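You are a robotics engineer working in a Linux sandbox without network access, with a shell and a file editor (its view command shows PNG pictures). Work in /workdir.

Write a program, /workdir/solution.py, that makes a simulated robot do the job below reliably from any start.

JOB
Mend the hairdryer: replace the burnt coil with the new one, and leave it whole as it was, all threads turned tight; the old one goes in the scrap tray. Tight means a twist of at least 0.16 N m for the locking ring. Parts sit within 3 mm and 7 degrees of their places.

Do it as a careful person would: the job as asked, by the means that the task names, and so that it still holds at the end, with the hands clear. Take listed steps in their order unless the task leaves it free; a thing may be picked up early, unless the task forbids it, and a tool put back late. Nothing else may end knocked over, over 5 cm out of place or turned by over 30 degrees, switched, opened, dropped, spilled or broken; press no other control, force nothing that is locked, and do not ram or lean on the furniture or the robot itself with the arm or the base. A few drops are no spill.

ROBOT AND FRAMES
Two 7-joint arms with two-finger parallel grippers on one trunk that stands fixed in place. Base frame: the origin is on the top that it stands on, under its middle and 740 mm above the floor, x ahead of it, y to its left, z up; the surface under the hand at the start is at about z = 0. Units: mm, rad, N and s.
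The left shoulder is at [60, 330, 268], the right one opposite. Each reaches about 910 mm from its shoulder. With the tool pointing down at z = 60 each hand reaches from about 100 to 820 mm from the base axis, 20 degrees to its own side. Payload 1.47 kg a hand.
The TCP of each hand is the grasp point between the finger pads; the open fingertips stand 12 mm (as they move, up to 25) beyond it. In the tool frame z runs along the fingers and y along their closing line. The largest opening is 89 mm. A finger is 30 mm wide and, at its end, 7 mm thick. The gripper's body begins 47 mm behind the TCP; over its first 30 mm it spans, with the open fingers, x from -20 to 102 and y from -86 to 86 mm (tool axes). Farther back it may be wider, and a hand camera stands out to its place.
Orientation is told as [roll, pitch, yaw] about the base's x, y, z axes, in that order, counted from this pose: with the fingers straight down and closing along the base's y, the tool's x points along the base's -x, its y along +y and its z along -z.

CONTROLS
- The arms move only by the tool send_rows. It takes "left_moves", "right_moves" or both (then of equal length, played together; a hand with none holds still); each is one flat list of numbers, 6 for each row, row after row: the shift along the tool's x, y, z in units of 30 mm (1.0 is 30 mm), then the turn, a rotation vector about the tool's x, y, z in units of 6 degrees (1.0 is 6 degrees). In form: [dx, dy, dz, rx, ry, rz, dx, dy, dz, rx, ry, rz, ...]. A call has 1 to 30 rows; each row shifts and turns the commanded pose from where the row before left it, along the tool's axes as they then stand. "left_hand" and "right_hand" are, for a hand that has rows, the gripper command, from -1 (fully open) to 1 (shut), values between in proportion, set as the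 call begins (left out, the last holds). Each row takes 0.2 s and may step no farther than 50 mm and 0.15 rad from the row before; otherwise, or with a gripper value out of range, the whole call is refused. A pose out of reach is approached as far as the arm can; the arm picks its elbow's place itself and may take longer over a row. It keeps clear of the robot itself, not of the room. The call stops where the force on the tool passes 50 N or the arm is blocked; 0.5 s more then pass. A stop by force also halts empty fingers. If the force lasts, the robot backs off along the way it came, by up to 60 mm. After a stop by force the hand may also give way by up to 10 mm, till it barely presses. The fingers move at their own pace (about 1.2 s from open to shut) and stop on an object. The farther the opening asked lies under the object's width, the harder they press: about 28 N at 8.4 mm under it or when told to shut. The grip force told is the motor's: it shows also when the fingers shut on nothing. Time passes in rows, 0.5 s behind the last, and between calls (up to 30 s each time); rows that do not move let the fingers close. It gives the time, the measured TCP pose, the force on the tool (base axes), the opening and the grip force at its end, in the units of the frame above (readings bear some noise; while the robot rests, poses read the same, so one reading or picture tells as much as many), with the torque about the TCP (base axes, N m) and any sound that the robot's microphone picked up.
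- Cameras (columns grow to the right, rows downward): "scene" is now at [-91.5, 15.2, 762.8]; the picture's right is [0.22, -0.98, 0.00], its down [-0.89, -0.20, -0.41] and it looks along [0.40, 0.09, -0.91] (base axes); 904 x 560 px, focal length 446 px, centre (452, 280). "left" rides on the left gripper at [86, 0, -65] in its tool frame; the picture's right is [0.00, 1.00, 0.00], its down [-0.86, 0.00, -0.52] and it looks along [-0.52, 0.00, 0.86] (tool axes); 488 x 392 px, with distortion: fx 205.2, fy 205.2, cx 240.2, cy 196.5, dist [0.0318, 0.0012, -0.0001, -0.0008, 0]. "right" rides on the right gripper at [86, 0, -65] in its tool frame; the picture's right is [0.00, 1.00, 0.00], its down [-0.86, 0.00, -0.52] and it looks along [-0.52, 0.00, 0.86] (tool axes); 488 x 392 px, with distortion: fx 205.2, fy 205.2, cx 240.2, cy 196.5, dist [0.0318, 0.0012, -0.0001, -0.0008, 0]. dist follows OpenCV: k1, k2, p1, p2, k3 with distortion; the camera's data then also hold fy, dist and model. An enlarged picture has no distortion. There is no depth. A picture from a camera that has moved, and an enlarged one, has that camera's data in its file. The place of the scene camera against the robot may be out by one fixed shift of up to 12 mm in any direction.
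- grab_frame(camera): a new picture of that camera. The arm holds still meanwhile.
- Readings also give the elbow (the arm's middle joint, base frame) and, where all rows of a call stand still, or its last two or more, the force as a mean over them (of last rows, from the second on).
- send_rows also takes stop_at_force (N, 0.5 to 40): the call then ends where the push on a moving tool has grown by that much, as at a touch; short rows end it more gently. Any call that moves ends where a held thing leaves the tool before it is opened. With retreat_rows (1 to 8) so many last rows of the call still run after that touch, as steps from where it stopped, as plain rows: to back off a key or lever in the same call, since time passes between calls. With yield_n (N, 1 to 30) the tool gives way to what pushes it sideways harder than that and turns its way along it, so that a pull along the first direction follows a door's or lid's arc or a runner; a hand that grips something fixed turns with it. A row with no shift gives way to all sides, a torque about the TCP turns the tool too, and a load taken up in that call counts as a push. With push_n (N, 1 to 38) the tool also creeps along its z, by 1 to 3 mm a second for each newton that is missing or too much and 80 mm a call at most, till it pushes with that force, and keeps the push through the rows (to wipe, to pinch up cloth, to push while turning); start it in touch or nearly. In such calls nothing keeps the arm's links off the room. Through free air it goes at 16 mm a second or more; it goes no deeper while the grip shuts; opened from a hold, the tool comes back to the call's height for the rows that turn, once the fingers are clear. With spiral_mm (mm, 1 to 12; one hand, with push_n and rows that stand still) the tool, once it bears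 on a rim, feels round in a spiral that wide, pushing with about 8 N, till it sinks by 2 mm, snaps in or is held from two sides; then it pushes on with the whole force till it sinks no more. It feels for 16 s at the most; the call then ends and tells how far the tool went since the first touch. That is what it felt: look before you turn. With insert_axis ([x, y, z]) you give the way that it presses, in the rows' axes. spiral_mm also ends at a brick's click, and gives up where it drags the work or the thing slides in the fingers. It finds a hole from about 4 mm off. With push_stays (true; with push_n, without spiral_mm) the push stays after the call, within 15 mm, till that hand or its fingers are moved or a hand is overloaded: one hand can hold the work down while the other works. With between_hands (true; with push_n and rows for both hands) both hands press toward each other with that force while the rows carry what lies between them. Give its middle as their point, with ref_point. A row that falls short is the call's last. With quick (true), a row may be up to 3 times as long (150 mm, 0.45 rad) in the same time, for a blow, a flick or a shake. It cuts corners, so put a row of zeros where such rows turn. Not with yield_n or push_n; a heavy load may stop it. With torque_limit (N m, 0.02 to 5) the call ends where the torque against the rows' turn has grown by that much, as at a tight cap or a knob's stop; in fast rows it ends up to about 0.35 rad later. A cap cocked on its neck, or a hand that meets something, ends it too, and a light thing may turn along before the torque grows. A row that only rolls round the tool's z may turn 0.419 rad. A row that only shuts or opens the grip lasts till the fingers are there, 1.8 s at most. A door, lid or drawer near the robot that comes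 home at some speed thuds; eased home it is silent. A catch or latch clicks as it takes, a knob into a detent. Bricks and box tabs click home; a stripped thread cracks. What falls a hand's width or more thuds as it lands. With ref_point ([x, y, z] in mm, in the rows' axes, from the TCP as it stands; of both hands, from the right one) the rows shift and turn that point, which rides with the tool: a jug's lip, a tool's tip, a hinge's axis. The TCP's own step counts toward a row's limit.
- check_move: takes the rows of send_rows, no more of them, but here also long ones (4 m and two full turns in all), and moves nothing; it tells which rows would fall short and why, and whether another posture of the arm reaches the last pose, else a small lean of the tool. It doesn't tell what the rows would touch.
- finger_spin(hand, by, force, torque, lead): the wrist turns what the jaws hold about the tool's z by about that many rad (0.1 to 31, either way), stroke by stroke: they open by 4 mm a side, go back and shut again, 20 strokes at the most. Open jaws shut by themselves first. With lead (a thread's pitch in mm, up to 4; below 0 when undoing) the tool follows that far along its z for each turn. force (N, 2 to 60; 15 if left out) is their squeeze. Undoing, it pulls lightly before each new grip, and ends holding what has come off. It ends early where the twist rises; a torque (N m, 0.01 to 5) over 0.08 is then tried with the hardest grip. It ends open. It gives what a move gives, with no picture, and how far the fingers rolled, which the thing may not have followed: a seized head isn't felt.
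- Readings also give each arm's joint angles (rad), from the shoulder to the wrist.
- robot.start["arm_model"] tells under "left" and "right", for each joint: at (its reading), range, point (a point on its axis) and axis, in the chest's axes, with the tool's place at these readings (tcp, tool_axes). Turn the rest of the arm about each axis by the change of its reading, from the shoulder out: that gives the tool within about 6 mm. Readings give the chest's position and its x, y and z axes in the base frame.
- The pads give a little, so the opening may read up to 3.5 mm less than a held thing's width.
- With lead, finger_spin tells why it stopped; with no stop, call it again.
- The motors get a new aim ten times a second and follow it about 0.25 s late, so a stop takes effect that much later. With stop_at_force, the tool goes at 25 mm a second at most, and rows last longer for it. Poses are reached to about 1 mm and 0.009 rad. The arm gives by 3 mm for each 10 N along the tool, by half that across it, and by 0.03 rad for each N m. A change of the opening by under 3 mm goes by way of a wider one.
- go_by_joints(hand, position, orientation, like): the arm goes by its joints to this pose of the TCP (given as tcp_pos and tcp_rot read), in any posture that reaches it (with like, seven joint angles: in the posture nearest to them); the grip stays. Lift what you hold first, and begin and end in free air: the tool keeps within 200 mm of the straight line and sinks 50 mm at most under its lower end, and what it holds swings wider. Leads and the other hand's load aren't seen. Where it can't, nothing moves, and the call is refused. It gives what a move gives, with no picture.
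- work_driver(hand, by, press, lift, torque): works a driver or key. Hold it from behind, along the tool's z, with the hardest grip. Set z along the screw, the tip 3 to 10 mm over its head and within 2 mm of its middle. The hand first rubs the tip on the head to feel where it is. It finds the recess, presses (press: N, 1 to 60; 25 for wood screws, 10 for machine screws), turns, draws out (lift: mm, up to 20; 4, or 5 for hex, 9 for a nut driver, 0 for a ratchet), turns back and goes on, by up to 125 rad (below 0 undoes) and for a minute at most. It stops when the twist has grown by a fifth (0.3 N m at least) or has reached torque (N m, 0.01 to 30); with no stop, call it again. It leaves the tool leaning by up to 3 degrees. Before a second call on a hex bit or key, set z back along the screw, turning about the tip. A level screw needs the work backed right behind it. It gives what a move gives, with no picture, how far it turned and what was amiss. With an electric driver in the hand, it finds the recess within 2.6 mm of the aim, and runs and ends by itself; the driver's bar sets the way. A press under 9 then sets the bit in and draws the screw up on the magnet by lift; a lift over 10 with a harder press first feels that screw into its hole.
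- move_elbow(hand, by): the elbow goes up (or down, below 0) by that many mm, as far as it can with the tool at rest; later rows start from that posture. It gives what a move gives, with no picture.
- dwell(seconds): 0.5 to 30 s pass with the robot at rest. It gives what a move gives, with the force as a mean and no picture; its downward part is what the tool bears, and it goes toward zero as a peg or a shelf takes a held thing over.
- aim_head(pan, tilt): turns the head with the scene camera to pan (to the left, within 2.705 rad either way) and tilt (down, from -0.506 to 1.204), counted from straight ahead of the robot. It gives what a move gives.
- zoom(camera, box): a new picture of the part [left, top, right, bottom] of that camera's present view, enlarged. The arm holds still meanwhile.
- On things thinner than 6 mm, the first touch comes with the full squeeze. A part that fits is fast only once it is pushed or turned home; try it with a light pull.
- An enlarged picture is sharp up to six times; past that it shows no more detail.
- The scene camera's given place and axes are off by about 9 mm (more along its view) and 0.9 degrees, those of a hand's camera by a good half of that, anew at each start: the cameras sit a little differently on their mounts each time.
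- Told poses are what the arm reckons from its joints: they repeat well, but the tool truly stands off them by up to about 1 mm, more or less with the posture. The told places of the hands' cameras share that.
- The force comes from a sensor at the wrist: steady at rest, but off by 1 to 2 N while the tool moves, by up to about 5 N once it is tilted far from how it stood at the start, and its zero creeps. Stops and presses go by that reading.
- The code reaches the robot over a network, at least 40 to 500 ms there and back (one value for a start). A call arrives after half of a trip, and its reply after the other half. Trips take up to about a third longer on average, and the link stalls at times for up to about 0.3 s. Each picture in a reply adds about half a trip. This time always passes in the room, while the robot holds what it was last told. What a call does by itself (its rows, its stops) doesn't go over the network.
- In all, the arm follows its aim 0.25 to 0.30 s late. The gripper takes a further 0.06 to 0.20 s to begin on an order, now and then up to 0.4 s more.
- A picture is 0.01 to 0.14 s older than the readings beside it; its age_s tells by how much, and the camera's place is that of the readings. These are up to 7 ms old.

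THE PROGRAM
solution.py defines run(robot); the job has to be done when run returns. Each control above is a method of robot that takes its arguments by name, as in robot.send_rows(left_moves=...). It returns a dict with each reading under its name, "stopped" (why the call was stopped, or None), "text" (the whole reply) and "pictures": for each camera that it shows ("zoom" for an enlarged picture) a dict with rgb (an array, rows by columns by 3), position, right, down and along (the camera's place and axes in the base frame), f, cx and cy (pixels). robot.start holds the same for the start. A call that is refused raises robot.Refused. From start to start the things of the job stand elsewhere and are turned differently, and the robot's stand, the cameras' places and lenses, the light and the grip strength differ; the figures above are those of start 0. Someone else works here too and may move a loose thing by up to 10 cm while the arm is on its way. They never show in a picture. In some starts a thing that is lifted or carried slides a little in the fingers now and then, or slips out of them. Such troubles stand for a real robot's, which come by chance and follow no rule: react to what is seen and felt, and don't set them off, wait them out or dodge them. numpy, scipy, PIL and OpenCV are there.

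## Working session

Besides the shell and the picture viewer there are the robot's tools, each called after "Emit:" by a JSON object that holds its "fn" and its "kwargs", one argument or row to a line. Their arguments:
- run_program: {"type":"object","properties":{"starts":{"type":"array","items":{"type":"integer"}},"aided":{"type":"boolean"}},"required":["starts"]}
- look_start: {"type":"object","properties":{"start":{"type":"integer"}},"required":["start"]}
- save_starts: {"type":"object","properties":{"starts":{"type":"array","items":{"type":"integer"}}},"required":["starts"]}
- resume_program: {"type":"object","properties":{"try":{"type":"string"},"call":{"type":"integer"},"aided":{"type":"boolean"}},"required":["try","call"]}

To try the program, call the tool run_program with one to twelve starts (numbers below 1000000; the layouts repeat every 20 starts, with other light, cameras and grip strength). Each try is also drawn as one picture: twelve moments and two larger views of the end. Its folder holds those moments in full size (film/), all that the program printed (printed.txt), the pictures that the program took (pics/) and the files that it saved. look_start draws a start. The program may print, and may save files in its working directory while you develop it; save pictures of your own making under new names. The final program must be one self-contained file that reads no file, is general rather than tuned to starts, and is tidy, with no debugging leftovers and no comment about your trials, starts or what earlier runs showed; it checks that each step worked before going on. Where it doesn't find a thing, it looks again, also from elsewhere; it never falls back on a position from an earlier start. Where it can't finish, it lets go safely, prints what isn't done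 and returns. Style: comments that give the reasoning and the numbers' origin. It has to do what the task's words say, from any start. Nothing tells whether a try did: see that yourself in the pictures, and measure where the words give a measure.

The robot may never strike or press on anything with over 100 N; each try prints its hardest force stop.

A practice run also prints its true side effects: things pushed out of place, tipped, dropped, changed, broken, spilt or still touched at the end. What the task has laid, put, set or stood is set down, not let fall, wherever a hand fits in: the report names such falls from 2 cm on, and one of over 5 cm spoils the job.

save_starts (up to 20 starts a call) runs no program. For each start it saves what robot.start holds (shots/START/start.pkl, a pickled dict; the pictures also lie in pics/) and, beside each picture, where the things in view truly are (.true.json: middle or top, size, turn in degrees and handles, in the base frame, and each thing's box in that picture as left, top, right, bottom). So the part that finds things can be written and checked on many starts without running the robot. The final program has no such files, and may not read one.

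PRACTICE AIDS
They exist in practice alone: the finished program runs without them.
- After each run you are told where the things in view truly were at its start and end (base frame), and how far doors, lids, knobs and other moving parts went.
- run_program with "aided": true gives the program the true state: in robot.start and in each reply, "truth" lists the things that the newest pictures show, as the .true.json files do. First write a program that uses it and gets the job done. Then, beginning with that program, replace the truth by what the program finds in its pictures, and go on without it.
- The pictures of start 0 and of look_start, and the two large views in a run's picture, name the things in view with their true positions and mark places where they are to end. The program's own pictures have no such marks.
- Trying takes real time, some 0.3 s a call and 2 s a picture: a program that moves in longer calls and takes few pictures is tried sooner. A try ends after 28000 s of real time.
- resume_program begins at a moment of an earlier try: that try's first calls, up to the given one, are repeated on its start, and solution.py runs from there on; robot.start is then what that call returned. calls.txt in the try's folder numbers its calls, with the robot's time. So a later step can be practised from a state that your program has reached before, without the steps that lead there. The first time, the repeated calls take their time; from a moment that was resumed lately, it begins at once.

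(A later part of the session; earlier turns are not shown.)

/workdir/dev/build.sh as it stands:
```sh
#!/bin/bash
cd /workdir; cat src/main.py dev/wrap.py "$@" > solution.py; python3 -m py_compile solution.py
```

Emit:
{"fn": "run_program", "kwargs": {
  "starts": [1,4,8,13,16],
  "aided": true
}}

```text
start 1: the program ran to its end; ended at 381 s after 304 calls; force stops 0; side effects: none; picture: runs/052_start1/film.png
truly, at the start (base frame, mm): coil middle [91.0, 150.0, 27.0], turned -108.0 degrees; rear shell middle [350.0, 173.0, 114.0], turned -135.0 degrees; locking ring middle [350.0, 173.0, 74.0], turned -135.0 degrees; scrap top [235.0, -58.0, 4.0], turned -25.0 degrees; leaflet middle [562.0, -34.0, 133.0], turned -135.0 degrees; scrap tray middle [235.0, -58.0, 15.0], turned -25.0 degrees; jam pot middle [385.0, 477.0, 18.0], turned -149.0 degrees
truly, at the end (base frame, mm): coil middle [420.0, 270.0, 27.0], turned 122.0 degrees; rear shell middle [350.0, 173.0, 114.0], turned -135.0 degrees; locking ring middle [350.0, 173.0, 74.0], turned -135.0 degrees; scrap top [235.0, -58.0, 4.0], turned -25.0 degrees; jam pot middle [385.0, 477.0, 18.0], turned -149.0 degrees; leaflet middle [562.0, -34.0, 133.0], turned -135.0 degrees; scrap tray middle [235.0, -58.0, 15.0], turned -25.0 degrees

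start 4: the program ran to its end; ended at 155 s after 131 calls; force stops 0; side effects: none; picture: runs/052_start4/film.png
truly, at the start (base frame, mm): coil middle [247.0, 193.0, 27.0], turned 3.0 degrees; rear shell middle [350.0, 173.0, 114.0], turned -135.0 degrees; locking ring middle [350.0, 173.0, 74.0], turned -135.0 degrees; scrap top [153.0, -96.0, 4.0], turned -144.0 degrees; leaflet middle [529.0, 16.0, 133.0], turned -150.0 degrees; jam pot middle [385.0, 477.0, 18.0], turned -148.0 degrees; scrap tray middle [153.0, -96.0, 15.0], turned -144.0 degrees
truly, at the end (base frame, mm): coil middle [450.0, 358.0, 19.0], turned 152.0 degrees; rear shell middle [350.0, 173.0, 114.0], turned -135.0 degrees; locking ring middle [350.0, 173.0, 74.0], turned -135.0 degrees; scrap top [153.0, -96.0, 4.0], turned -144.0 degrees; jam pot middle [385.0, 477.0, 18.0], turned -148.0 degrees; leaflet middle [529.0, 16.0, 133.0], turned -150.0 degrees

start 8: the program ran to its end; ended at 334 s after 222 calls; force stops 0; side effects: none; picture: runs/052_start8/film.png
truly, at the start (base frame, mm): coil middle [200.0, 126.0, 27.0], turned -122.0 degrees; rear shell middle [421.0, 244.0, 114.0], turned -135.0 degrees; locking ring middle [421.0, 244.0, 74.0], turned -135.0 degrees; scrap top [202.0, -74.0, 4.0], turned -135.0 degrees; leaflet middle [510.0, -51.0, 133.0], turned -144.0 degrees; jam pot middle [456.0, 548.0, 18.0], turned -149.0 degrees; scrap tray middle [202.0, -74.0, 15.0], turned -135.0 degrees
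truly, at the end (base frame, mm): coil middle [469.0, 347.0, 27.0], turned 129.0 degrees; rear shell middle [420.0, 244.0, 114.0], turned -135.0 degrees; locking ring middle [421.0, 244.0, 74.0], turned -135.0 degrees; scrap top [202.0, -74.0, 4.0], turned -135.0 degrees; jam pot middle [456.0, 548.0, 18.0], turned -149.0 degrees; leaflet middle [510.0, -51.0, 133.0], turned -144.0 degrees

start 13: the program ran to its end; ended at 335 s after 288 calls; force stops 0; side effects: none; picture: runs/052_start13/film.png
truly, at the start (base frame, mm): coil middle [152.0, 260.0, 27.0], turned -101.0 degrees; rear shell middle [279.0, 173.0, 114.0], turned -135.0 degrees; locking ring middle [279.0, 173.0, 74.0], turned -135.0 degrees; scrap top [60.0, -145.0, 4.0], turned -135.0 degrees; leaflet middle [541.0, 58.0, 133.0], turned -131.0 degrees; jam pot middle [315.0, 477.0, 18.0], turned -148.0 degrees
truly, at the end (base frame, mm): coil middle [332.0, 278.0, 27.0], turned 60.0 degrees; rear shell middle [279.0, 173.0, 114.0], turned -135.0 degrees; locking ring middle [279.0, 173.0, 74.0], turned -135.0 degrees; scrap top [60.0, -145.0, 4.0], turned -135.0 degrees; jam pot middle [315.0, 477.0, 18.0], turned -148.0 degrees; leaflet middle [541.0, 58.0, 133.0], turned -131.0 degrees

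start 16: the program ran to its end; ended at 282 s after 235 calls; force stops 0; side effects: none; picture: runs/052_start16/film.png
truly, at the start (base frame, mm): coil middle [230.0, 141.0, 27.0], turned -175.0 degrees; rear shell middle [421.0, 244.0, 114.0], turned -135.0 degrees; locking ring middle [421.0, 244.0, 74.0], turned -135.0 degrees; scrap top [202.0, -74.0, 4.0], turned -135.0 degrees; leaflet middle [528.0, -5.0, 133.0], turned -136.0 degrees; jam pot middle [456.0, 548.0, 18.0], turned -149.0 degrees; scrap tray middle [202.0, -74.0, 15.0], turned -135.0 degrees
truly, at the end (base frame, mm): coil middle [466.0, 353.0, 27.0], turned 156.0 degrees; rear shell middle [421.0, 244.0, 114.0], turned -135.0 degrees; locking ring middle [421.0, 244.0, 74.0], turned -135.0 degrees; scrap top [202.0, -74.0, 4.0], turned -135.0 degrees; jam pot middle [456.0, 548.0, 18.0], turned -149.0 degrees; leaflet middle [528.0, -5.0, 133.0], turned -136.0 degrees
```

```bash
cd /workdir; grep "^TEST\|^PRINT" runs/052_*/log.txt | cut -c10-220
```

```text
start1/log.txt:TEST dropped at [442. 292.  85. 153. -52.] [([455.0, 285.0, 19.0], 95)]
start1/log.txt:TEST   lies [456. 283.   0.] 330 [([455.0, 285.0, 19.0], 95)]
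start1/log.txt:TEST   hold Hold(width=33.0, height=38, lean=35)
start1/log.txt:TEST stands [414. 276.   0.] [([414.0, 276.0, 27.0], 0)] 47 s
start1/log.txt:TEST dropped at [536. 181.  85.  38. -52.] [([519.0, 172.0, 19.0], 95)]
start1/log.txt:TEST   lies [519. 171.   0.] 216 [([519.0, 172.0, 19.0], 95)]
start1/log.txt:TEST   hold Hold(width=33.0, height=38, lean=-48)
start1/log.txt:TEST stands [417. 268.   0.] [([417.0, 269.0, 27.0], 0)] 56 s
start1/log.txt:TEST dropped at [252. 259.  85.  61. -52.] [([236.0, 254.0, 19.0], 95)]
start1/log.txt:TEST   lies [236. 254.   0.] 237 [([236.0, 254.0, 19.0], 95)]
start1/log.txt:PRINT Once more: the new coil slipped from the fingers.
start1/log.txt:TEST   lies [278. 244.   0.] 279 [([278.0, 246.0, 19.0], 95)]
start1/log.txt:PRINT Once more: the new coil slipped from the fingers.
start1/log.txt:TEST   lies [345. 271.   0.] 312 [([345.0, 273.0, 19.0], 95)]
start1/log.txt:TEST   hold Hold(width=54, height=30, lean=0)
start1/log.txt:TEST   lies [416. 272.   0.] 186 [([417.0, 272.0, 19.0], 95)]
start1/log.txt:TEST   hold Hold(width=33.0, height=38, lean=-48)
start1/log.txt:TEST stands [420. 270.   0.] [([420.0, 270.0, 27.0], 0)] 157 s
start13/log.txt:PRINT Once more: the jaws did not get hold of the new coil.
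start13/log.txt:TEST dropped at [311. 305.  85.  69. -52.] [([305.0, 282.0, 19.0], 95)]
start13/log.txt:TEST   lies [306. 282.   0.] 246 [([305.0, 282.0, 19.0], 95)]
start13/log.txt:TEST   hold Hold(width=33.0, height=38, lean=35)
start13/log.txt:TEST stands [323. 282.   0.] [([323.0, 282.0, 27.0], 0)] 58 s
start13/log.txt:TEST dropped at [426. 336.  85.  94. -52.] [([430.0, 316.0, 19.0], 95)]
start13/log.txt:TEST   lies [431. 316.   0.] 270 [([430.0, 316.0, 19.0], 95)]
start13/log.txt:TEST   hold Hold(width=33.0, height=38, lean=35)
start13/log.txt:TEST stands [325. 285.   0.] [([325.0, 285.0, 27.0], 0)] 56 s
start13/log.txt:TEST dropped at [403. 336.  85.  56. -52.] [([398.0, 322.0, 19.0], 95)]
start13/log.txt:TEST   lies [398. 323.   0.] 234 [([398.0, 322.0, 19.0], 95)]
start13/log.txt:TEST   hold Hold(width=33.0, height=38, lean=-48)
start13/log.txt:TEST stands [332. 278.   0.] [([332.0, 278.0, 27.0], 0)] 61 s
start16/log.txt:TEST dropped at [518. 365.  85. 102. -52.] [([521.0, 352.0, 19.0], 95)]
start16/log.txt:TEST   lies [522. 351.   0.] 279 [([521.0, 352.0, 19.0], 95)]
start16/log.txt:TEST   hold Hold(width=33.0, height=38, lean=35)
start16/log.txt:TEST stands [466. 353.   0.] [([466.0, 353.0, 27.0], 0)] 56 s
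start16/log.txt:PRINT Once more: the new coil is no longer where it was.
start16/log.txt:TEST dropped at [592. 373.  85. 132. -52.] [([606.0, 360.0, 19.0], 95)]
start16/log.txt:TEST   lies [607. 357.   0.] 309 [([606.0, 360.0, 19.0], 95)]
start16/log.txt:TEST   hold Hold(width=33.0, height=38, lean=35)
start16/log.txt:TEST stands [467. 350.   0.] [([467.0, 350.0, 27.0], 0)] 50 s
start16/log.txt:TEST dropped at [503. 355.  85. 108. -52.] [([502.0, 343.0, 19.0], 95)]
start16/log.txt:TEST   lies [503. 342.   0.] 288 [([502.0, 343.0, 19.0], 95)]
start16/log.txt:TEST   hold Hold(width=33.0, height=38, lean=35)
start16/log.txt:TEST stands [465. 353.   0.] [([466.0, 353.0, 27.0], 0)] 51 s
start4/log.txt:TEST dropped at [462. 289.  85.  66. -52.] [([456.0, 276.0, 19.0], 95)]
start4/log.txt:TEST   lies [456. 274.   0.] 243 [([456.0, 276.0, 19.0], 95)]
start4/log.txt:PRINT Once more: the new coil slipped from the fingers.
start4/log.txt:TEST   lies [424. 410.   0.] 108 [([424.0, 411.0, 19.0], 95)]
start4/log.txt:TEST   hold Hold(width=33.0, height=38, lean=-48)
start4/log.txt:TEST stands [418. 274.   0.] [([417.0, 274.0, 27.0], 0)] 79 s
start4/log.txt:TEST FAILED the new coil slipped from the fingers
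start8/log.txt:TEST dropped at [271. 284.  85. 244. -52.] [([274.0, 296.0, 19.0], 95)]
start8/log.txt:TEST   lies [274. 297.   0.] 66 [([274.0, 296.0, 19.0], 95)]
start8/log.txt:TEST   hold Hold(width=33.0, height=38, lean=35)
start8/log.txt:TEST stands [468. 348.   0.] [([469.0, 348.0, 27.0], 0)] 61 s
start8/log.txt:TEST dropped at [458. 125.  85.  22. -52.] [([430.0, 141.0, 19.0], 95)]
start8/log.txt:TEST   lies [430. 141.   0.] 198 [([430.0, 141.0, 19.0], 95)]
start8/log.txt:TEST   hold Hold(width=33.0, height=45, lean=-48)
start8/log.txt:TEST stands [472. 351.   0.] [([473.0, 351.0, 27.0], 0)] 67 s
start8/log.txt:TEST dropped at [508. 424.  85. 315. -52.] [([499.0, 433.0, 19.0], 95)]
start8/log.txt:TEST   lies [498. 433.   0.] 135 [([499.0, 433.0, 19.0], 95)]
start8/log.txt:TEST   hold Hold(width=33.0, height=38, lean=35)
start8/log.txt:TEST stands [468. 347.   0.] [([469.0, 347.0, 27.0], 0)] 64 s
```

```bash
cd /workdir; bash dev/build.sh
```

```text
(no output)
```

Emit:
{"fn": "run_program", "kwargs": {
  "starts": [81,82,83,84,85,86,87,88,90,91,93,97]
}}

```text
start 81: the program ran to its end; ended at 596 s after 312 calls; force stops 0; side effects: none; picture: runs/053_start81/film.png
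truly, at the start (base frame, mm): coil middle [91.0, 150.0, 27.0], turned -108.0 degrees; rear shell middle [350.0, 173.0, 114.0], turned -135.0 degrees; locking ring middle [350.0, 173.0, 74.0], turned -135.0 degrees; scrap top [235.0, -58.0, 4.0], turned -25.0 degrees; leaflet middle [562.0, -34.0, 133.0], turned -135.0 degrees; jam pot middle [385.0, 477.0, 18.0], turned -149.0 degrees; scrap tray middle [235.0, -58.0, 15.0], turned -25.0 degrees
truly, at the end (base frame, mm): heat shield middle [351.0, 173.0, 77.0], turned -135.0 degrees; fan motor middle [351.0, 173.0, 123.0], turned -135.0 degrees; fan wheel middle [351.0, 173.0, 138.0], turned -135.0 degrees; rear shell middle [350.0, 173.0, 114.0], turned -134.0 degrees; locking ring middle [350.0, 173.0, 74.0], turned -135.0 degrees; burnt coil middle [237.0, -59.0, 31.0], turned 166.0 degrees; scrap top [235.0, -58.0, 4.0], turned -25.0 degrees; jam pot middle [385.0, 477.0, 18.0], turned -149.0 degrees
The locking ring took a twist of 0.40 N m.
The hairdryer is mended, and the burnt coil is in the scrap tray.

start 82: the program ran to its end; ended at 523 s after 297 calls; force stops 0; side effects: none; picture: runs/053_start82/film.png
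truly, at the start (base frame, mm): coil middle [221.0, 133.0, 27.0], turned -88.0 degrees; rear shell middle [421.0, 244.0, 114.0], turned -135.0 degrees; locking ring middle [421.0, 244.0, 74.0], turned -135.0 degrees; scrap top [305.0, 16.0, 4.0], turned 150.0 degrees; jam pot middle [456.0, 548.0, 18.0], turned -149.0 degrees; leaflet middle [511.0, -63.0, 133.0], turned -132.0 degrees; scrap tray middle [305.0, 16.0, 15.0], turned 150.0 degrees
truly, at the end (base frame, mm): heat shield middle [421.0, 244.0, 77.0], turned -135.0 degrees; fan motor middle [421.0, 244.0, 123.0], turned -135.0 degrees; fan wheel middle [421.0, 244.0, 138.0], turned -135.0 degrees; rear shell middle [421.0, 244.0, 114.0], turned -135.0 degrees; locking ring middle [421.0, 244.0, 74.0], turned -44.0 degrees; burnt coil middle [306.0, 14.0, 31.0], turned 165.0 degrees; scrap top [305.0, 16.0, 4.0], turned 150.0 degrees; jam pot middle [456.0, 548.0, 18.0], turned -149.0 degrees
The locking ring took a twist of 0.44 N m.
The hairdryer is mended, and the burnt coil is in the scrap tray.

start 83: the program ran to its end; ended at 516 s after 297 calls; force stops 0; side effects: none; picture: runs/053_start83/film.png
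truly, at the start (base frame, mm): coil middle [278.0, 34.0, 27.0], turned 180.0 degrees; rear shell middle [385.0, 209.0, 114.0], turned -135.0 degrees; locking ring middle [385.0, 209.0, 74.0], turned -135.0 degrees; scrap top [166.0, -110.0, 4.0], turned -135.0 degrees; leaflet middle [588.0, -21.0, 133.0], turned -148.0 degrees; scrap tray middle [166.0, -110.0, 15.0], turned -135.0 degrees
truly, at the end (base frame, mm): heat shield middle [387.0, 208.0, 76.0], turned -135.0 degrees; fan motor middle [386.0, 208.0, 123.0], turned -135.0 degrees; fan wheel middle [387.0, 208.0, 137.0], turned -135.0 degrees; rear shell middle [386.0, 209.0, 114.0], turned -136.0 degrees; locking ring middle [385.0, 209.0, 74.0], turned -46.0 degrees; burnt coil middle [167.0, -111.0, 31.0], turned -135.0 degrees; scrap top [166.0, -110.0, 4.0], turned -135.0 degrees; jam pot middle [421.0, 513.0, 18.0], turned -149.0 degrees
The locking ring took a twist of 0.48 N m.
The hairdryer is mended, and the burnt coil is in the scrap tray.

start 84: the program ran to its end; ended at 624 s after 386 calls; force stops 0; side effects: none; picture: runs/053_start84/film.png
truly, at the start (base frame, mm): coil middle [247.0, 193.0, 27.0], turned 3.0 degrees; rear shell middle [350.0, 173.0, 114.0], turned -135.0 degrees; locking ring middle [350.0, 173.0, 74.0], turned -135.0 degrees; scrap top [153.0, -96.0, 4.0], turned -144.0 degrees; leaflet middle [529.0, 16.0, 133.0], turned -150.0 degrees; jam pot middle [385.0, 477.0, 18.0], turned -149.0 degrees
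truly, at the end (base frame, mm): heat shield middle [351.0, 174.0, 76.0], turned -134.0 degrees; fan motor middle [350.0, 173.0, 123.0], turned -134.0 degrees; fan wheel middle [350.0, 174.0, 137.0], turned -134.0 degrees; rear shell middle [350.0, 174.0, 114.0], turned -131.0 degrees; locking ring middle [350.0, 173.0, 74.0], turned -45.0 degrees; burnt coil middle [153.0, -96.0, 31.0], turned -135.0 degrees; scrap top [153.0, -96.0, 4.0], turned -144.0 degrees; jam pot middle [385.0, 477.0, 18.0], turned -149.0 degrees
Once more: the new coil slipped from the fingers.
Once more: the new coil slipped from the fingers.
Once more: a piece fell from the fingers.
The locking ring took a twist of 0.45 N m.
The hairdryer is mended, and the burnt coil is in the scrap tray.

start 85: the program ran to its end; ended at 559 s after 308 calls; force stops 0; side effects: none; picture: runs/053_start85/film.png
truly, at the start (base frame, mm): coil middle [169.0, 255.0, 27.0], turned 132.0 degrees; rear shell middle [350.0, 173.0, 114.0], turned -135.0 degrees; locking ring middle [350.0, 173.0, 74.0], turned -135.0 degrees; scrap top [131.0, -145.0, 4.0], turned -135.0 degrees; jam pot middle [385.0, 477.0, 18.0], turned -149.0 degrees; leaflet middle [581.0, 79.0, 133.0], turned -142.0 degrees
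truly, at the end (base frame, mm): heat shield middle [351.0, 173.0, 77.0], turned -134.0 degrees; fan motor middle [351.0, 173.0, 123.0], turned -134.0 degrees; fan wheel middle [351.0, 173.0, 138.0], turned -134.0 degrees; rear shell middle [350.0, 173.0, 114.0], turned -134.0 degrees; locking ring middle [350.0, 173.0, 74.0], turned -127.0 degrees; burnt coil middle [132.0, -148.0, 31.0], turned -135.0 degrees; scrap top [131.0, -145.0, 4.0], turned -135.0 degrees; jam pot middle [385.0, 477.0, 18.0], turned -149.0 degrees
The locking ring took a twist of 0.50 N m.
The hairdryer is mended, and the burnt coil is in the scrap tray.

start 86: the program ran to its end; ended at 573 s after 293 calls; force stops 0; side effects: none; picture: runs/053_start86/film.png
truly, at the start (base frame, mm): coil middle [187.0, 110.0, 27.0], turned 132.0 degrees; rear shell middle [421.0, 244.0, 114.0], turned -135.0 degrees; locking ring middle [421.0, 244.0, 74.0], turned -135.0 degrees; scrap top [202.0, -74.0, 4.0], turned -135.0 degrees; leaflet middle [552.0, -12.0, 133.0], turned -137.0 degrees; jam pot middle [456.0, 548.0, 18.0], turned -149.0 degrees; scrap tray middle [202.0, -74.0, 15.0], turned -135.0 degrees
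truly, at the end (base frame, mm): heat shield middle [421.0, 243.0, 77.0], turned -135.0 degrees; fan motor middle [421.0, 243.0, 123.0], turned -135.0 degrees; fan wheel middle [421.0, 243.0, 138.0], turned -135.0 degrees; rear shell middle [420.0, 244.0, 114.0], turned -135.0 degrees; locking ring middle [421.0, 244.0, 74.0], turned -127.0 degrees; burnt coil middle [202.0, -77.0, 31.0], turned -136.0 degrees; scrap top [202.0, -74.0, 4.0], turned -135.0 degrees; jam pot middle [456.0, 548.0, 18.0], turned -149.0 degrees
The locking ring took a twist of 0.48 N m.
The hairdryer is mended, and the burnt coil is in the scrap tray.

start 87: the program ran to its end; ended at 518 s after 319 calls; force stops 0; side effects: none; picture: runs/053_start87/film.png
truly, at the start (base frame, mm): coil middle [263.0, 186.0, 27.0], turned -51.0 degrees; rear shell middle [385.0, 209.0, 114.0], turned -135.0 degrees; locking ring middle [385.0, 209.0, 74.0], turned -135.0 degrees; scrap top [166.0, -110.0, 4.0], turned -135.0 degrees; leaflet middle [476.0, -91.0, 133.0], turned -132.0 degrees; jam pot middle [421.0, 513.0, 18.0], turned -149.0 degrees
truly, at the end (base frame, mm): heat shield middle [386.0, 208.0, 77.0], turned -135.0 degrees; fan motor middle [386.0, 208.0, 123.0], turned -135.0 degrees; fan wheel middle [386.0, 209.0, 138.0], turned -135.0 degrees; rear shell middle [386.0, 209.0, 114.0], turned -135.0 degrees; locking ring middle [385.0, 209.0, 74.0], turned -48.0 degrees; burnt coil middle [167.0, -111.0, 31.0], turned -135.0 degrees; scrap top [166.0, -110.0, 4.0], turned -135.0 degrees; jam pot middle [421.0, 513.0, 18.0], turned -149.0 degrees
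Once more: the new coil is no longer where it was.
The locking ring took a twist of 0.72 N m.
The hairdryer is mended, and the burnt coil is in the scrap tray.

start 88: the program ran to its end; ended at 485 s after 294 calls; force stops 0; side effects: none; picture: runs/053_start88/film.png
truly, at the start (base frame, mm): coil middle [200.0, 126.0, 27.0], turned -122.0 degrees; rear shell middle [421.0, 244.0, 114.0], turned -135.0 degrees; locking ring middle [421.0, 244.0, 74.0], turned -135.0 degrees; scrap top [202.0, -74.0, 4.0], turned -135.0 degrees; leaflet middle [510.0, -51.0, 133.0], turned -144.0 degrees; jam pot middle [456.0, 548.0, 18.0], turned -149.0 degrees; scrap tray middle [202.0, -74.0, 15.0], turned -135.0 degrees
truly, at the end (base frame, mm): heat shield middle [421.0, 243.0, 77.0], turned -136.0 degrees; fan motor middle [421.0, 243.0, 123.0], turned -136.0 degrees; fan wheel middle [421.0, 243.0, 138.0], turned -135.0 degrees; rear shell middle [421.0, 244.0, 114.0], turned -135.0 degrees; locking ring middle [421.0, 244.0, 74.0], turned -40.0 degrees; burnt coil middle [204.0, -76.0, 31.0], turned -135.0 degrees; scrap top [202.0, -74.0, 4.0], turned -135.0 degrees; jam pot middle [456.0, 548.0, 18.0], turned -149.0 degrees
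The locking ring took a twist of 0.65 N m.
The hairdryer is mended, and the burnt coil is in the scrap tray.

start 90: the program ran to its end; ended at 576 s after 359 calls; force stops 0; side effects: none; picture: runs/053_start90/film.png
truly, at the start (base frame, mm): coil middle [183.0, 216.0, 27.0], turned 111.0 degrees; rear shell middle [279.0, 173.0, 114.0], turned -135.0 degrees; locking ring middle [279.0, 173.0, 74.0], turned -135.0 degrees; scrap top [60.0, -145.0, 4.0], turned -135.0 degrees; leaflet middle [507.0, 84.0, 133.0], turned -124.0 degrees; jam pot middle [315.0, 477.0, 18.0], turned -148.0 degrees
truly, at the end (base frame, mm): heat shield middle [281.0, 173.0, 76.0], turned -135.0 degrees; fan motor middle [280.0, 173.0, 123.0], turned -135.0 degrees; fan wheel middle [280.0, 173.0, 137.0], turned -135.0 degrees; rear shell middle [280.0, 173.0, 114.0], turned -135.0 degrees; locking ring middle [279.0, 173.0, 74.0], turned -46.0 degrees; burnt coil middle [63.0, -148.0, 31.0], turned -137.0 degrees; scrap top [60.0, -145.0, 4.0], turned -135.0 degrees; jam pot middle [315.0, 477.0, 18.0], turned -148.0 degrees; leaflet middle [507.0, 84.0, 133.0], turned -124.0 degrees
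The locking ring took a twist of 0.45 N m.
The hairdryer is mended, and the burnt coil is in the scrap tray.

start 91: the program ran to its end; ended at 578 s after 504 calls; force stops 0; side effects: none; picture: runs/053_start91/film.png
truly, at the start (base frame, mm): coil middle [356.0, 107.0, 27.0], turned -141.0 degrees; rear shell middle [350.0, 244.0, 114.0], turned -135.0 degrees; locking ring middle [350.0, 244.0, 74.0], turned -135.0 degrees; scrap top [218.0, 7.0, 4.0], turned 152.0 degrees; jam pot middle [385.0, 548.0, 18.0], turned -149.0 degrees; scrap tray middle [218.0, 7.0, 15.0], turned 152.0 degrees; leaflet middle [599.0, 62.0, 133.0], turned -130.0 degrees
truly, at the end (base frame, mm): coil middle [350.0, 244.0, 72.0], turned -136.0 degrees; heat shield middle [485.0, 137.0, 28.0], turned -119.0 degrees; fan motor middle [456.0, 192.0, 19.0], turned -142.0 degrees; fan wheel middle [464.0, 181.0, 19.0], turned -141.0 degrees; rear shell middle [400.0, 353.0, 39.0], turned -135.0 degrees; locking ring middle [400.0, 353.0, 9.0], turned -134.0 degrees; burnt coil middle [219.0, 6.0, 31.0], turned 164.0 degrees; scrap top [218.0, 7.0, 4.0], turned 152.0 degrees; leaflet middle [599.0, 62.0, 133.0], turned -130.0 degrees; scrap tray middle [218.0, 7.0, 15.0], turned 152.0 degrees
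Once more: the motor stack slipped from the fingers.
Stopped: the motor is not to be seen anywhere.
Not done: put back heat shield, motor and fan; put on the rear shell; tighten the locking ring.

start 93: the program ran to its end; ended at 604 s after 347 calls; force stops 0; side effects: none; picture: runs/053_start93/film.png
truly, at the start (base frame, mm): coil middle [152.0, 260.0, 27.0], turned -101.0 degrees; rear shell middle [279.0, 173.0, 114.0], turned -135.0 degrees; locking ring middle [279.0, 173.0, 74.0], turned -135.0 degrees; scrap top [60.0, -145.0, 4.0], turned -135.0 degrees; leaflet middle [541.0, 58.0, 133.0], turned -131.0 degrees; jam pot middle [315.0, 477.0, 18.0], turned -149.0 degrees
truly, at the end (base frame, mm): heat shield middle [280.0, 173.0, 77.0], turned -143.0 degrees; fan motor middle [281.0, 173.0, 123.0], turned -137.0 degrees; fan wheel middle [281.0, 173.0, 138.0], turned -136.0 degrees; rear shell middle [280.0, 173.0, 114.0], turned -135.0 degrees; locking ring middle [279.0, 173.0, 74.0], turned -111.0 degrees; burnt coil middle [60.0, -145.0, 31.0], turned -136.0 degrees; scrap top [60.0, -145.0, 4.0], turned -135.0 degrees; jam pot middle [315.0, 477.0, 18.0], turned -149.0 degrees
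The locking ring took a twist of 0.55 N m.
The hairdryer is mended, and the burnt coil is in the scrap tray.

start 97: the program ran to its end; ended at 507 s after 309 calls; force stops 0; side effects: none; picture: runs/053_start97/film.png
truly, at the start (base frame, mm): coil middle [26.0, 135.0, 27.0], turned 143.0 degrees; rear shell middle [279.0, 173.0, 114.0], turned -135.0 degrees; locking ring middle [279.0, 173.0, 74.0], turned -135.0 degrees; scrap top [60.0, -145.0, 4.0], turned -135.0 degrees; leaflet middle [538.0, 17.0, 133.0], turned -136.0 degrees; jam pot middle [315.0, 477.0, 18.0], turned -149.0 degrees
truly, at the end (base frame, mm): heat shield middle [280.0, 173.0, 77.0], turned -135.0 degrees; fan motor middle [280.0, 173.0, 123.0], turned -135.0 degrees; fan wheel middle [280.0, 173.0, 138.0], turned -135.0 degrees; rear shell middle [280.0, 173.0, 114.0], turned -135.0 degrees; locking ring middle [279.0, 173.0, 74.0], turned -136.0 degrees; burnt coil middle [61.0, -145.0, 31.0], turned -135.0 degrees; scrap top [60.0, -145.0, 4.0], turned -135.0 degrees; jam pot middle [315.0, 477.0, 18.0], turned -149.0 degrees
The locking ring took a twist of 0.52 N m.
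The hairdryer is mended, and the burnt coil is in the scrap tray.
```

```bash
cd /workdir; f=runs/053_start91/log.txt; n=$(grep -n "PRINT Once more" $f | head -1 | cut -d: -f1); sed -n "$((n-12)),$((n+75))p" $f | grep -v "check " | cut -c1-250; echo; f=runs/053_start84/log.txt; n=$(grep -n "PRINT Once more" $f | head -1 | cut -d: -f1); sed -n "$((n-8)),\$p" $f | grep -v "check \|^       match\| zoom " | cut -c1-230 | head -60
```

```text
[178] fit/line_up/set_gap n=1 {'left_hand': -0.46} t=287.4 [466.3 215.4 235.4] [ -0.1   0.  164.2] F [0.4, -0.2, 0.2] T [0.01, 0.06, 0.0] gap 65.3 0.1  
[180] line_up/approach/go n=4  t=289.1 [466.5 215.7 141.5] [ -0.1  -0.1 164.1] F [0.4, -0.4, -0.2] T [0.05, 0.07, 0.0] gap 64.8 0.0  
[182] zoom line_up/look_for/zoom {'camera': 'left', 'box': [142, 151, 319, 293]}
       match HUB 0.67 [466.56 215.36  96.  ] 0
[183] fit/take n=1  t=290.3 [466.3 215.4 133.9] [ -0.1   0.  164.1] F [0.2, -0.2, 0.2] T [0.01, 0.03, 0.0] gap 64.8 0.0  
[184] fit/take n=17 {'stop_at_force': 5} t=294.4 [466.7 215.   53.1] [  0.   -0.1 164.6] F [0.4, -0.3, 0.6] T [0.03, 0.06, 0.0] gap 64.8 0.1  
[185] fit/take/set_gap n=1 {'left_hand': 0.33} t=296.0 [466.6 215.   53. ] [ -0.1   0.  164.6] F [0.3, -0.3, 0.4] T [0.03, 0.08, 0.0] gap 40.8 24.5  
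[186] fit/take n=5 {'stop_at_force': 12} t=297.7 [466.4 215.6  75.2] [ -0.1   0.  164.6] F [0.4, -0.2, -0.8] T [0.03, 0.06, 0.0] gap 40.8 25.0  
[188] put/approach/go n=12  t=300.8 [370.2 239.2 194.6] [  0.1   0.  164.4] F [0.2, -0.2, 0.3] T [0.02, 0.05, -0.01] gap 30.1 0.0 STOP stopped in row 12 (left hand): the held thing left the tool; the commanded pose is now the measured one 
PRINT Once more: the motor stack slipped from the fingers.
[190] find/hover/go n=2  t=302.0 [351.8 244.2 190.6] [  0.1   0.1 163.4] F [0.3, -0.2, 0.2] T [0.02, 0.05, 0.0] gap 30.1 0.0  
[191] zoom find/look_for/zoom {'camera': 'left', 'box': [167, 172, 295, 276]}
       match HUB 0.04 [342.38 250.16 145.  ] 0
[193] find/hover/go n=1  t=303.3 [350.6 243.9 191. ] [  0.1   0.1 163.4] F [0.4, -0.1, 0.2] T [0.01, 0.06, 0.0] gap 30.1 0.0  
[194] zoom find/look_for/zoom {'camera': 'left', 'box': [172, 162, 289, 256]}
       match DISC 0.19 [354.51 241.24 130.  ] 0
[196] find/hover/go n=1  t=304.6 [350.7 244.  191. ] [  0.1   0.1 163.4] F [0.5, -0.1, 0.3] T [0.01, 0.07, 0.0] gap 30.1 0.1  
[197] zoom find/look_for/zoom {'camera': 'left', 'box': [181, 150, 283, 231]}
       match MOUTH 0.29 [358.83 240.55 104.  ] 0
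[199] find/hover/go n=4  t=306.4 [370.3 238.8 235.8] [ -0.1   0.2 163.8] F [0.0, -0.1, -0.4] T [0.01, 0.01, 0.0] gap 30.1 0.1  
[200] zoom find/look_for/zoom {'camera': 'left', 'box': [65, 30, 403, 301]}
       match HUB 0.24 [293.36 192.77  96.  ] 0
[202] find/hover/go n=1  t=307.7 [370.  238.7 235.8] [ -0.1   0.2 163.7] F [0.5, -0.2, 0.1] T [0.01, 0.07, 0.0] gap 30.1 0.1  
[203] zoom find/look_for/zoom {'camera': 'left', 'box': [75, 32, 393, 288]}
       match DISC 0.51 [288.79 162.3   81.  ] 0
[205] find/hover/go n=1  t=309.1 [370.1 238.7 235.7] [ -0.1   0.2 163.7] F [0.4, -0.1, 0.1] T [0.0, 0.07, 0.0] gap 30.1 0.0  
[206] zoom find/look_for/zoom {'camera': 'left', 'box': [90, 36, 380, 269]}
       match MOUTH 0.45 [331.57 250.54  55.  ] 0
[208] look_for_toppled/hover/go n=3  t=310.7 [369.6 239.5 280.2] [  0.1  -0.3 163.8] F [0.5, -0.3, 0.1] T [0.04, 0.07, 0.0] gap 30.1 0.1  
[209] zoom find/look_for_toppled/zoom {'camera': 'left', 'box': [113, 35, 358, 231]}
       match SHIELD_SIDE 0.51 [474.56 179.8   19.5 ] 174
[211] find/hover/go n=5  t=313.4 [467.2 214.9 236.4] [ -0.1   0.  164.2] F [0.5, -0.4, 0.3] T [0.06, 0.08, 0.0] gap 30.1 0.0  
[212] zoom find/look_for/zoom {'camera': 'left', 'box': [65, 30, 403, 301]}
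       match HUB 0.25 [486.15 183.67  96.  ] 0
[214] find/hover/go n=1  t=314.9 [467.  215.2 236.6] [ -0.1   0.1 164.3] F [0.4, -0.1, 0.2] T [0.02, 0.06, 0.0] gap 30.1 0.1  
[215] zoom find/look_for/zoom {'camera': 'left', 'box': [75, 32, 393, 288]}
       match DISC 0.56 [491.83 142.41  81.  ] 0
[217] find/hover/go n=1  t=316.2 [466.6 216.4 235.4] [ -0.1   0.1 164.3] F [0.4, -0.1, 0.2] T [0.01, 0.06, 0.0] gap 30.1 0.0  
[218] zoom find/look_for/zoom {'camera': 'left', 'box': [90, 35, 381, 269]}
       match MOUTH 0.88 [485.69 136.97  55.  ] 0
[220] look_again/hover/go n=9  t=319.1 [485.5 137.3 144.7] [  -0.1   -0.3 -164.5] F [0.2, -0.1, 0.0] T [0.01, 0.03, 0.0] gap 30.1 0.0  
[221] zoom look_again/look_for/zoom {'camera': 'left', 'box': [187, 151, 279, 225]}
       match MOUTH 0.88 [485.42 136.81  55.  ] 0
[223] find/hover/go n=7  t=321.6 [370.  238.9 184.8] [ -0.1   0.1 163.6] F [0.5, -0.1, 0.5] T [0.0, 0.07, 0.0] gap 30.1 0.1  
[224] zoom find/look_for/zoom {'camera': 'left', 'box': [64, 29, 403, 301]}
       match HUB 0.24 [370.33 282.67  45.  ] 0
[226] find/hover/go n=1  t=322.9 [370.3 238.9 184.9] [ -0.1   0.1 163.7] F [0.4, -0.1, 0.2] T [0.01, 0.05, 0.0] gap 30.1 0.1  
[227] zoom find/look_for/zoom {'camera': 'left', 'box': [75, 32, 394, 288]}
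       match DISC 0.52 [278.29 187.21  30.  ] 0
[229] look_for_toppled/hover/go n=4  t=324.8 [370.3 239.5 280.1] [  0.2  -0.1 163.7] F [0.3, -0.3, 0.1] T [0.03, 0.04, 0.0] gap 30.1 0.0  
[230] zoom find/look_for_toppled/zoom {'camera': 'left', 'box': [113, 36, 357, 232]}
       match MOTOR_SIDE 0.73 [446.32 205.64  19.5 ] 126
[232] find/hover/go n=7  t=328.1 [466.3 215.6 184.5] [  0.2  -0.1 164. ] F [0.5, -0.2, 0.6] T [0.02, 0.07, 0.0] gap 30.1 0.0  
[233] zoom find/look_for/zoom {'camera': 'left', 'box': [64, 28, 403, 301]}
       match HUB 0.23 [419.63 241.75  45.  ] 0
[235] find/hover/go n=1  t=329.3 [466.4 215.9 184.9] [  0.2   0.  164.2] F [0.2, -0.2, 0.5] T [0.02, 0.03, -0.01] gap 30.1 0.0  
[236] zoom find/look_for/zoom {'camera': 'left', 'box': [74, 31, 394, 287]}
       match DISC 0.46 [368.52 234.47  30.  ] 0
[238] look_for_toppled/hover/go n=4  t=331.2 [466.6 215.5 280.2] [ -0.3  -0.2 164.7] F [0.3, -0.4, 0.2] T [0.05, 0.05, 0.0] gap 30.1 0.2  
[239] zoom find/look_for_toppled/zoom {'camera': 'left', 'box': [115, 35, 359, 231]}
       match MOTOR_SIDE 0.73 [445.06 207.36  19.5 ] 120
[241] head_looks/travel/go n=12  t=335.5 [369.9 399.6 349.9] [   0.1   -0.2 -134.8] F [0.6, -0.5, 0.0] T [0.07, 0.09, -0.01] gap 30.1 0.1  
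[242] find/places/head_looks n=0 {'pan': 0.22, 'tilt': 1.15} t=336.7 [370.1 399.4 350. ] [   0.1   -0.2 -134.9] F [0.5, -0.2, 0.1] T [0.02, 0.07, 0.0] gap 30.1 0.1  
[243] grab_frame places/head_looks/picture {'camera': 'scene'}
[244] zoom places/scan_for/zoom {'camera': 'scene', 'box': [282, 267, 558, 438]}
       match HUB 0.17 [20.32 45.35 45.  ] 0
       match DISC 0.36 [204.48 150.39  30.  ] 0

[170] fit/take n=1  t=277.3 [246.8 193.6  91.5] [ -0.2   0.1 128.9] F [0.1, 0.3, 0.0] T [-0.04, 0.01, 0.01] gap 57.1 0.1  
[171] fit/take n=8 {'stop_at_force': 5} t=279.6 [246.6 193.4  57.5] [  0.3  -0.1 128.9] F [-0.1, 0.4, 0.2] T [-0.06, -0.02, 0.01] gap 57.1 0.0  
[172] fit/take/set_gap n=1 {'left_hand': 0.51} t=281.0 [246.7 193.4  57.4] [  0.2  -0.1 128.9] F [-0.2, 0.2, 0.2] T [-0.04, -0.01, 0.01] gap 31.9 24.8  
[173] fit/take n=5 {'stop_at_force': 12} t=282.6 [246.6 193.2  78.1] [  0.2  -0.1 128.9] F [0.0, 0.1, -0.5] T [-0.01, -0.01, 0.0] gap 31.9 25.2  
[175] put/approach/go n=14  t=285.8 [326.8 175.8 169.7] [  0.    0.1 159.8] F [-0.3, 0.2, 0.1] T [-0.02, -0.04, 0.0] gap 22.1 0.1 STOP stopped in row 12 (left hand): the held thing left the tool; the commanded pose is now the meas
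PRINT Once more: the new coil slipped from the fingers.
[177] find/hover/go n=3  t=287.1 [350.3 173.6 145.2] [  0.   0. 152.] F [0.1, 0.0, 0.0] T [0.01, 0.02, 0.01] gap 22.1 0.0  
[180] find/hover/go n=4  t=288.8 [326.8 175.9 193.9] [  0.    0.3 150.2] F [0.0, 0.1, -0.1] T [-0.01, -0.01, 0.0] gap 22.1 0.1  
[183] look_for_toppled/hover/go n=4  t=290.8 [326.4 176.  279.8] [  0.    0.3 149.7] F [0.0, 0.5, -0.3] T [-0.08, 0.0, 0.0] gap 22.1 0.2  
[186] find/hover/go n=7  t=293.8 [245.9 193.8 193.8] [ -0.2  -0.2 143.9] F [-0.2, 0.1, -0.1] T [-0.01, -0.03, 0.01] gap 22.1 0.1  
[189] look_for_toppled/hover/go n=4  t=295.8 [247.4 193.7 279.7] [  0.1   0.  143.8] F [-0.3, 0.3, -0.1] T [-0.05, -0.06, 0.01] gap 22.1 0.1  
[192] look_for_toppled/hover/go n=7  t=298.8 [270.5 255.6 193.8] [  0.1   0.  160.5] F [0.0, 0.3, 0.0] T [-0.04, -0.01, 0.0] gap 22.1 0.0  
[193] recover/find/look_for_toppled n=0 {'seconds': 2} t=301.4 [270.4 255.8 194. ] [  0.1   0.1 160.6] F [-0.3, 0.4, -0.1] T [-0.06, -0.05, 0.01] gap 22.1 0.0  
[197] find/hover/go n=1  t=303.5 [270.4 255.8 194. ] [  0.1   0.1 160.6] F [-0.2, 0.6, -0.1] T [-0.09, -0.03, 0.01] gap 22.1 0.0  
[206] line_up_toppled/approach/go n=10  t=308.2 [213.2 277.4  88.3] [ -0.2 -35.2 162.1] F [-0.6, 0.3, 0.1] T [-0.04, -0.09, 0.01] gap 22.1 0.0  
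[208] fit/line_up_toppled/set_gap n=1 {'left_hand': -0.1} t=309.6 [212.5 277.5  87.3] [ -0.2 -35.2 162.1] F [-0.1, 0.2, 0.3] T [-0.03, -0.04, 0.01] gap 49.1 0.1  
[209] fit/take n=1  t=310.4 [207.7 279.4  80.2] [ -0.2 -35.2 162.1] F [-0.8, 0.0, -0.2] T [0.0, -0.08, -0.01] gap 49.1 0.0  
[210] fit/take n=13 {'stop_at_force': 5} t=313.6 [175.1 290.4  29.6] [  0.4 -35.  161.8] F [-0.1, 0.2, 0.2] T [-0.03, -0.04, 0.01] gap 49.1 0.0  
[211] fit/take/set_gap n=1 {'left_hand': 0.51} t=315.2 [175.4 290.3  29.7] [  0.3 -34.9 161.8] F [-0.1, 0.2, 0.6] T [-0.03, -0.07, 0.01] gap 31.9 24.8  
[213] fit/take n=10 {'stop_at_force': 12} t=318.0 [174.3 289.2  77.8] [ -0.2 -35.  162.1] F [0.0, 0.3, -0.3] T [-0.03, 0.03, 0.02] gap 22.1 0.1  
PRINT Once more: the new coil slipped from the fingers.
[215] find/hover/go n=9  t=318.9 [175.2 289.   77.8] [ -0.2 -35.  162.1] F [-0.3, -0.1, -0.2] T [0.01, -0.02, -0.01] gap 22.1 0.1 STOP stopped in row 1 (left hand): the held thing left the tool; the commanded pose is now the measu
PRINT Once more: a piece fell from the fingers.
[217] find/hover/go n=9  t=321.4 [349.8 173.8 144.5] [  0.1  -0.1 151.9] F [0.1, 0.6, 0.5] T [-0.09, 0.01, 0.01] gap 22.1 0.1  
[220] find/hover/go n=6  t=323.6 [287.9 248.8 193.7] [ -0.1   0.1 160.1] F [0.3, 0.0, 0.2] T [-0.01, 0.03, 0.01] gap 22.1 0.0  
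[224] look_for_toppled/hover/go n=2  t=325.9 [273.3 265.5 193.9] [  0.2  -0.2 163.3] F [-0.3, 0.1, 0.3] T [-0.01, -0.05, 0.0] gap 22.1 0.1  
[225] recover/find/look_for_toppled n=0 {'seconds': 2} t=328.5 [273.3 265.4 193.9] [  0.1  -0.2 163.3] F [-0.1, 0.2, 0.1] T [-0.02, -0.02, 0.01] gap 22.1 0.1  
[229] find/hover/go n=1  t=330.5 [273.2 265.3 193.8] [ -0.1   0.2 163.3] F [-0.3, 0.4, 0.4] T [-0.06, -0.04, 0.01] gap 22.1 0.1  
[234] line_up_toppled/approach/go n=9  t=334.5 [196.5 286.3  93.2] [  0. -25. 159.] F [-0.1, 0.0, 0.1] T [0.0, -0.02, 0.01] gap 22.1 0.1  
[236] fit/line_up_toppled/set_gap n=1 {'left_hand': -0.1} t=336.1 [196.3 286.3  93.3] [  0.  -24.9 159. ] F [-0.3, 0.2, 0.2] T [-0.03, -0.05, 0.01] gap 49.1 0.1  
[237] fit/take n=1  t=336.9 [193.1 287.3  86. ] [  0.  -24.9 159. ] F [-1.1, 0.3, 0.2] T [-0.04, -0.15, 0.0] gap 49.1 0.1  
[238] fit/take n=13 {'stop_at_force': 5} t=340.1 [168.3 296.3  30.2] [  0.  -24.9 159. ] F [-0.2, 0.3, 0.4] T [-0.04, -0.05, 0.02] gap 49.1 0.2  
[239] fit/take/set_gap n=1 {'left_hand': 0.51} t=341.6 [168.7 296.7  29.9] [  0.  -24.9 159. ] F [0.0, 0.4, 0.4] T [-0.02, 0.0, 0.02] gap 31.9 24.3  
[241] fit/take n=10 {'stop_at_force': 12} t=344.4 [170.2 296.1  77.1] [ -0.2 -24.8 159. ] F [1.7, 0.3, -1.7] T [-0.11, -0.2, 0.01] gap 31.9 24.5  
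[243] put/approach/go n=30  t=351.2 [550.1 266.9  97.9] [-0.1 48.1 99. ] F [-0.2, 0.4, -0.8] T [-0.1, -0.04, 0.03] gap 31.9 24.7  
[244] put/approach/go n=1  t=352.0 [549.6 267.1  80.4] [ 0.  48.2 99.1] F [0.0, 0.4, 0.1] T [0.02, 0.02, 0.0] gap 31.9 23.8  
[246] fit/put/lower n=16 {'stop_at_force': 4} t=355.6 [549.9 267.   42.2] [-0.1 48.1 99. ] F [-0.1, 0.8, 0.6] T [-0.04, -0.01, 0.01] gap 31.9 24.1 STOP stopped in row 15 (left hand): the force on the tool changed by as much as was
[247] fit/put/set_gap n=1 {'left_hand': -0.28} t=356.9 [549.9 267.   42.2] [-0.1 48.1 99. ] F [-0.3, 0.5, 0.1] T [-0.04, -0.03, 0.04] gap 56.7 0.2  
[248] fit/put n=7  t=358.9 [549.4 266.8 100.8] [-0.1 -0.3 98.8] F [-0.7, 1.3, 0.6] T [-0.15, -0.11, 0.0] gap 56.7 0.1  
[250] find/hover/go n=9  t=361.5 [550.  265.3 193.5] [  0.   -0.2 132.7] F [-0.4, 0.2, 0.0] T [-0.03, -0.07, 0.01] gap 56.7 0.1  
[253] look_again/hover/go n=3  t=363.2 [548.4 282.6 143.8] [  0.1  -0.3 134.1] F [-0.1, 0.8, 0.5] T [-0.11, -0.02, 0.0] gap 56.7 0.0  
[255] fit/line_up/set_gap n=1 {'left_hand': -0.28} t=364.2 [548.2 282.3 144.1] [  0.1  -0.2 134.1] F [-0.2, 0.5, 0.2] T [-0.07, -0.03, 0.0] gap 56.7 0.0  
[257] line_up/approach/go n=8  t=366.8 [548.6 281.9  99.4] [  0.1  -0.2 174.3] F [0.0, 0.3, 0.0] T [-0.03, -0.01, 0.01] gap 56.7 0.0  
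[260] fit/take n=1  t=368.0 [549.3 281.   92.7] [  0.1  -0.1 174.2] F [0.0, 0.4, 0.4] T [-0.06, -0.01, 0.01] gap 56.7 0.1  
[261] fit/take n=8 {'stop_at_force': 5} t=370.2 [549.4 281.5  57.1] [  0.1  -0.2 174.3] F [-0.5, 0.3, 0.0] T [-0.04, -0.09, 0.01] gap 56.7 0.1  
[262] fit/take/set_gap n=1 {'left_hand': 0.51} t=371.9 [549.2 281.6  57.5] [  0.1  -0.1 174.3] F [-0.6, 0.4, 0.8] T [-0.06, -0.08, 0.01] gap 32.3 26.1  
[263] fit/take n=5 {'stop_at_force': 12} t=373.5 [548.7 281.4  77.8] [  0.1  -0.1 174.3] F [-0.2, 0.8, -0.9] T [-0.11, -0.03, 0.0] gap 32.3 26.1  
[265] put/approach/go n=18  t=378.1 [350.1 173.4 155.3] [  0.   -0.1 166.5] F [-0.4, 0.8, -0.4] T [-0.12, -0.07, 0.02] gap 32.3 25.9  
[267] fit/put/lower n=20 {'stop_at_force': 4} t=382.8 [350.8 173.1 102.7] [  0.   -0.1 166.4] F [-0.5, 0.6, 0.8] T [-0.06, -0.05, 0.0] gap 32.3 25.8 STOP stopped in row 20 (left hand): the force on the tool changed by as much as w
[268] fit/put/set_gap n=1 {'left_hand': -0.28} t=384.1 [350.8 173.1 102.7] [  0.   -0.1 166.4] F [-0.4, 0.4, 0.5] T [-0.05, -0.07, 0.01] gap 57.1 0.1  
[269] fit/put n=3  t=385.3 [349.7 173.7 145.1] [ -0.2   0.4 166.4] F [0.0, 0.3, -0.4] T [-0.03, 0.01, 0.01] gap 57.1 0.0  
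[272] find/hover/go n=9  t=388.1 [290.6 300.9 235.5] [ -0.1   0.1 173. ] F [-0.4, 0.3, 0.1] T [-0.05, -0.07, 0.0] gap 57.1 0.0  
[274] fit/line_up/set_gap n=1 {'left_hand': -0.46} t=389.3 [290.8 300.7 235.6] [ -0.1   0.  173. ] F [-0.3, 0.3, 0.2] T [-0.05, -0.06, 0.0] gap 65.1 0.1  
[276] line_up/approach/go n=7  t=391.5 [290.6 301.4 142. ] [  -0.1    0.  -171.9] F [0.0, 0.5, 0.4] T [-0.07, -0.01, 0.0] gap 65.1 0.1  
[279] fit/take n=1  t=392.8 [291.5 301.4 134. ] [  -0.1    0.  -171.9] F [-0.4, 0.5, 0.1] T [-0.07, -0.06, 0.01] gap 65.1 0.0  
[280] fit/take n=17 {'stop_at_force': 5} t=396.8 [291.3 301.3  52.4] [  -0.2    0.  -172. ] F [-0.2, 0.4, 0.2] T [-0.05, -0.04, 0.01] gap 65.1 0.1  
[281] fit/take/set_gap n=1 {'left_hand': 0.33} t=398.2 [291.2 301.4  52.5] [   0.4    0.  -172. ] F [-0.8, 0.6, 0.3] T [-0.09, -0.09, 0.01] gap 40.3 26.6  
[282] fit/take n=5 {'stop_at_force': 12} t=400.0 [291.2 301.4  74.8] [   0.3    0.1 -171.9] F [-0.5, 0.5, -0.7] T [-0.07, -0.08, 0.0] gap 40.3 26.0  
[284] put/approach/go n=14  t=403.6 [350.7 172.9 177.4] [   0.1   -0.1 -172. ] F [-0.1, 0.0, -0.3] T [0.0, -0.01, 0.01] gap 40.3 25.9  
[286] fit/put/lower n=27 {'stop_at_force': 4} t=409.9 [351.  174.  101.7] [   0.2   -0.1 -172. ] F [-0.7, 0.1, 0.3] T [-0.09, -0.09, 0.0] gap 40.3 26.4 STOP stopped in row 27 (left hand): the force on the tool changed by as much a
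```

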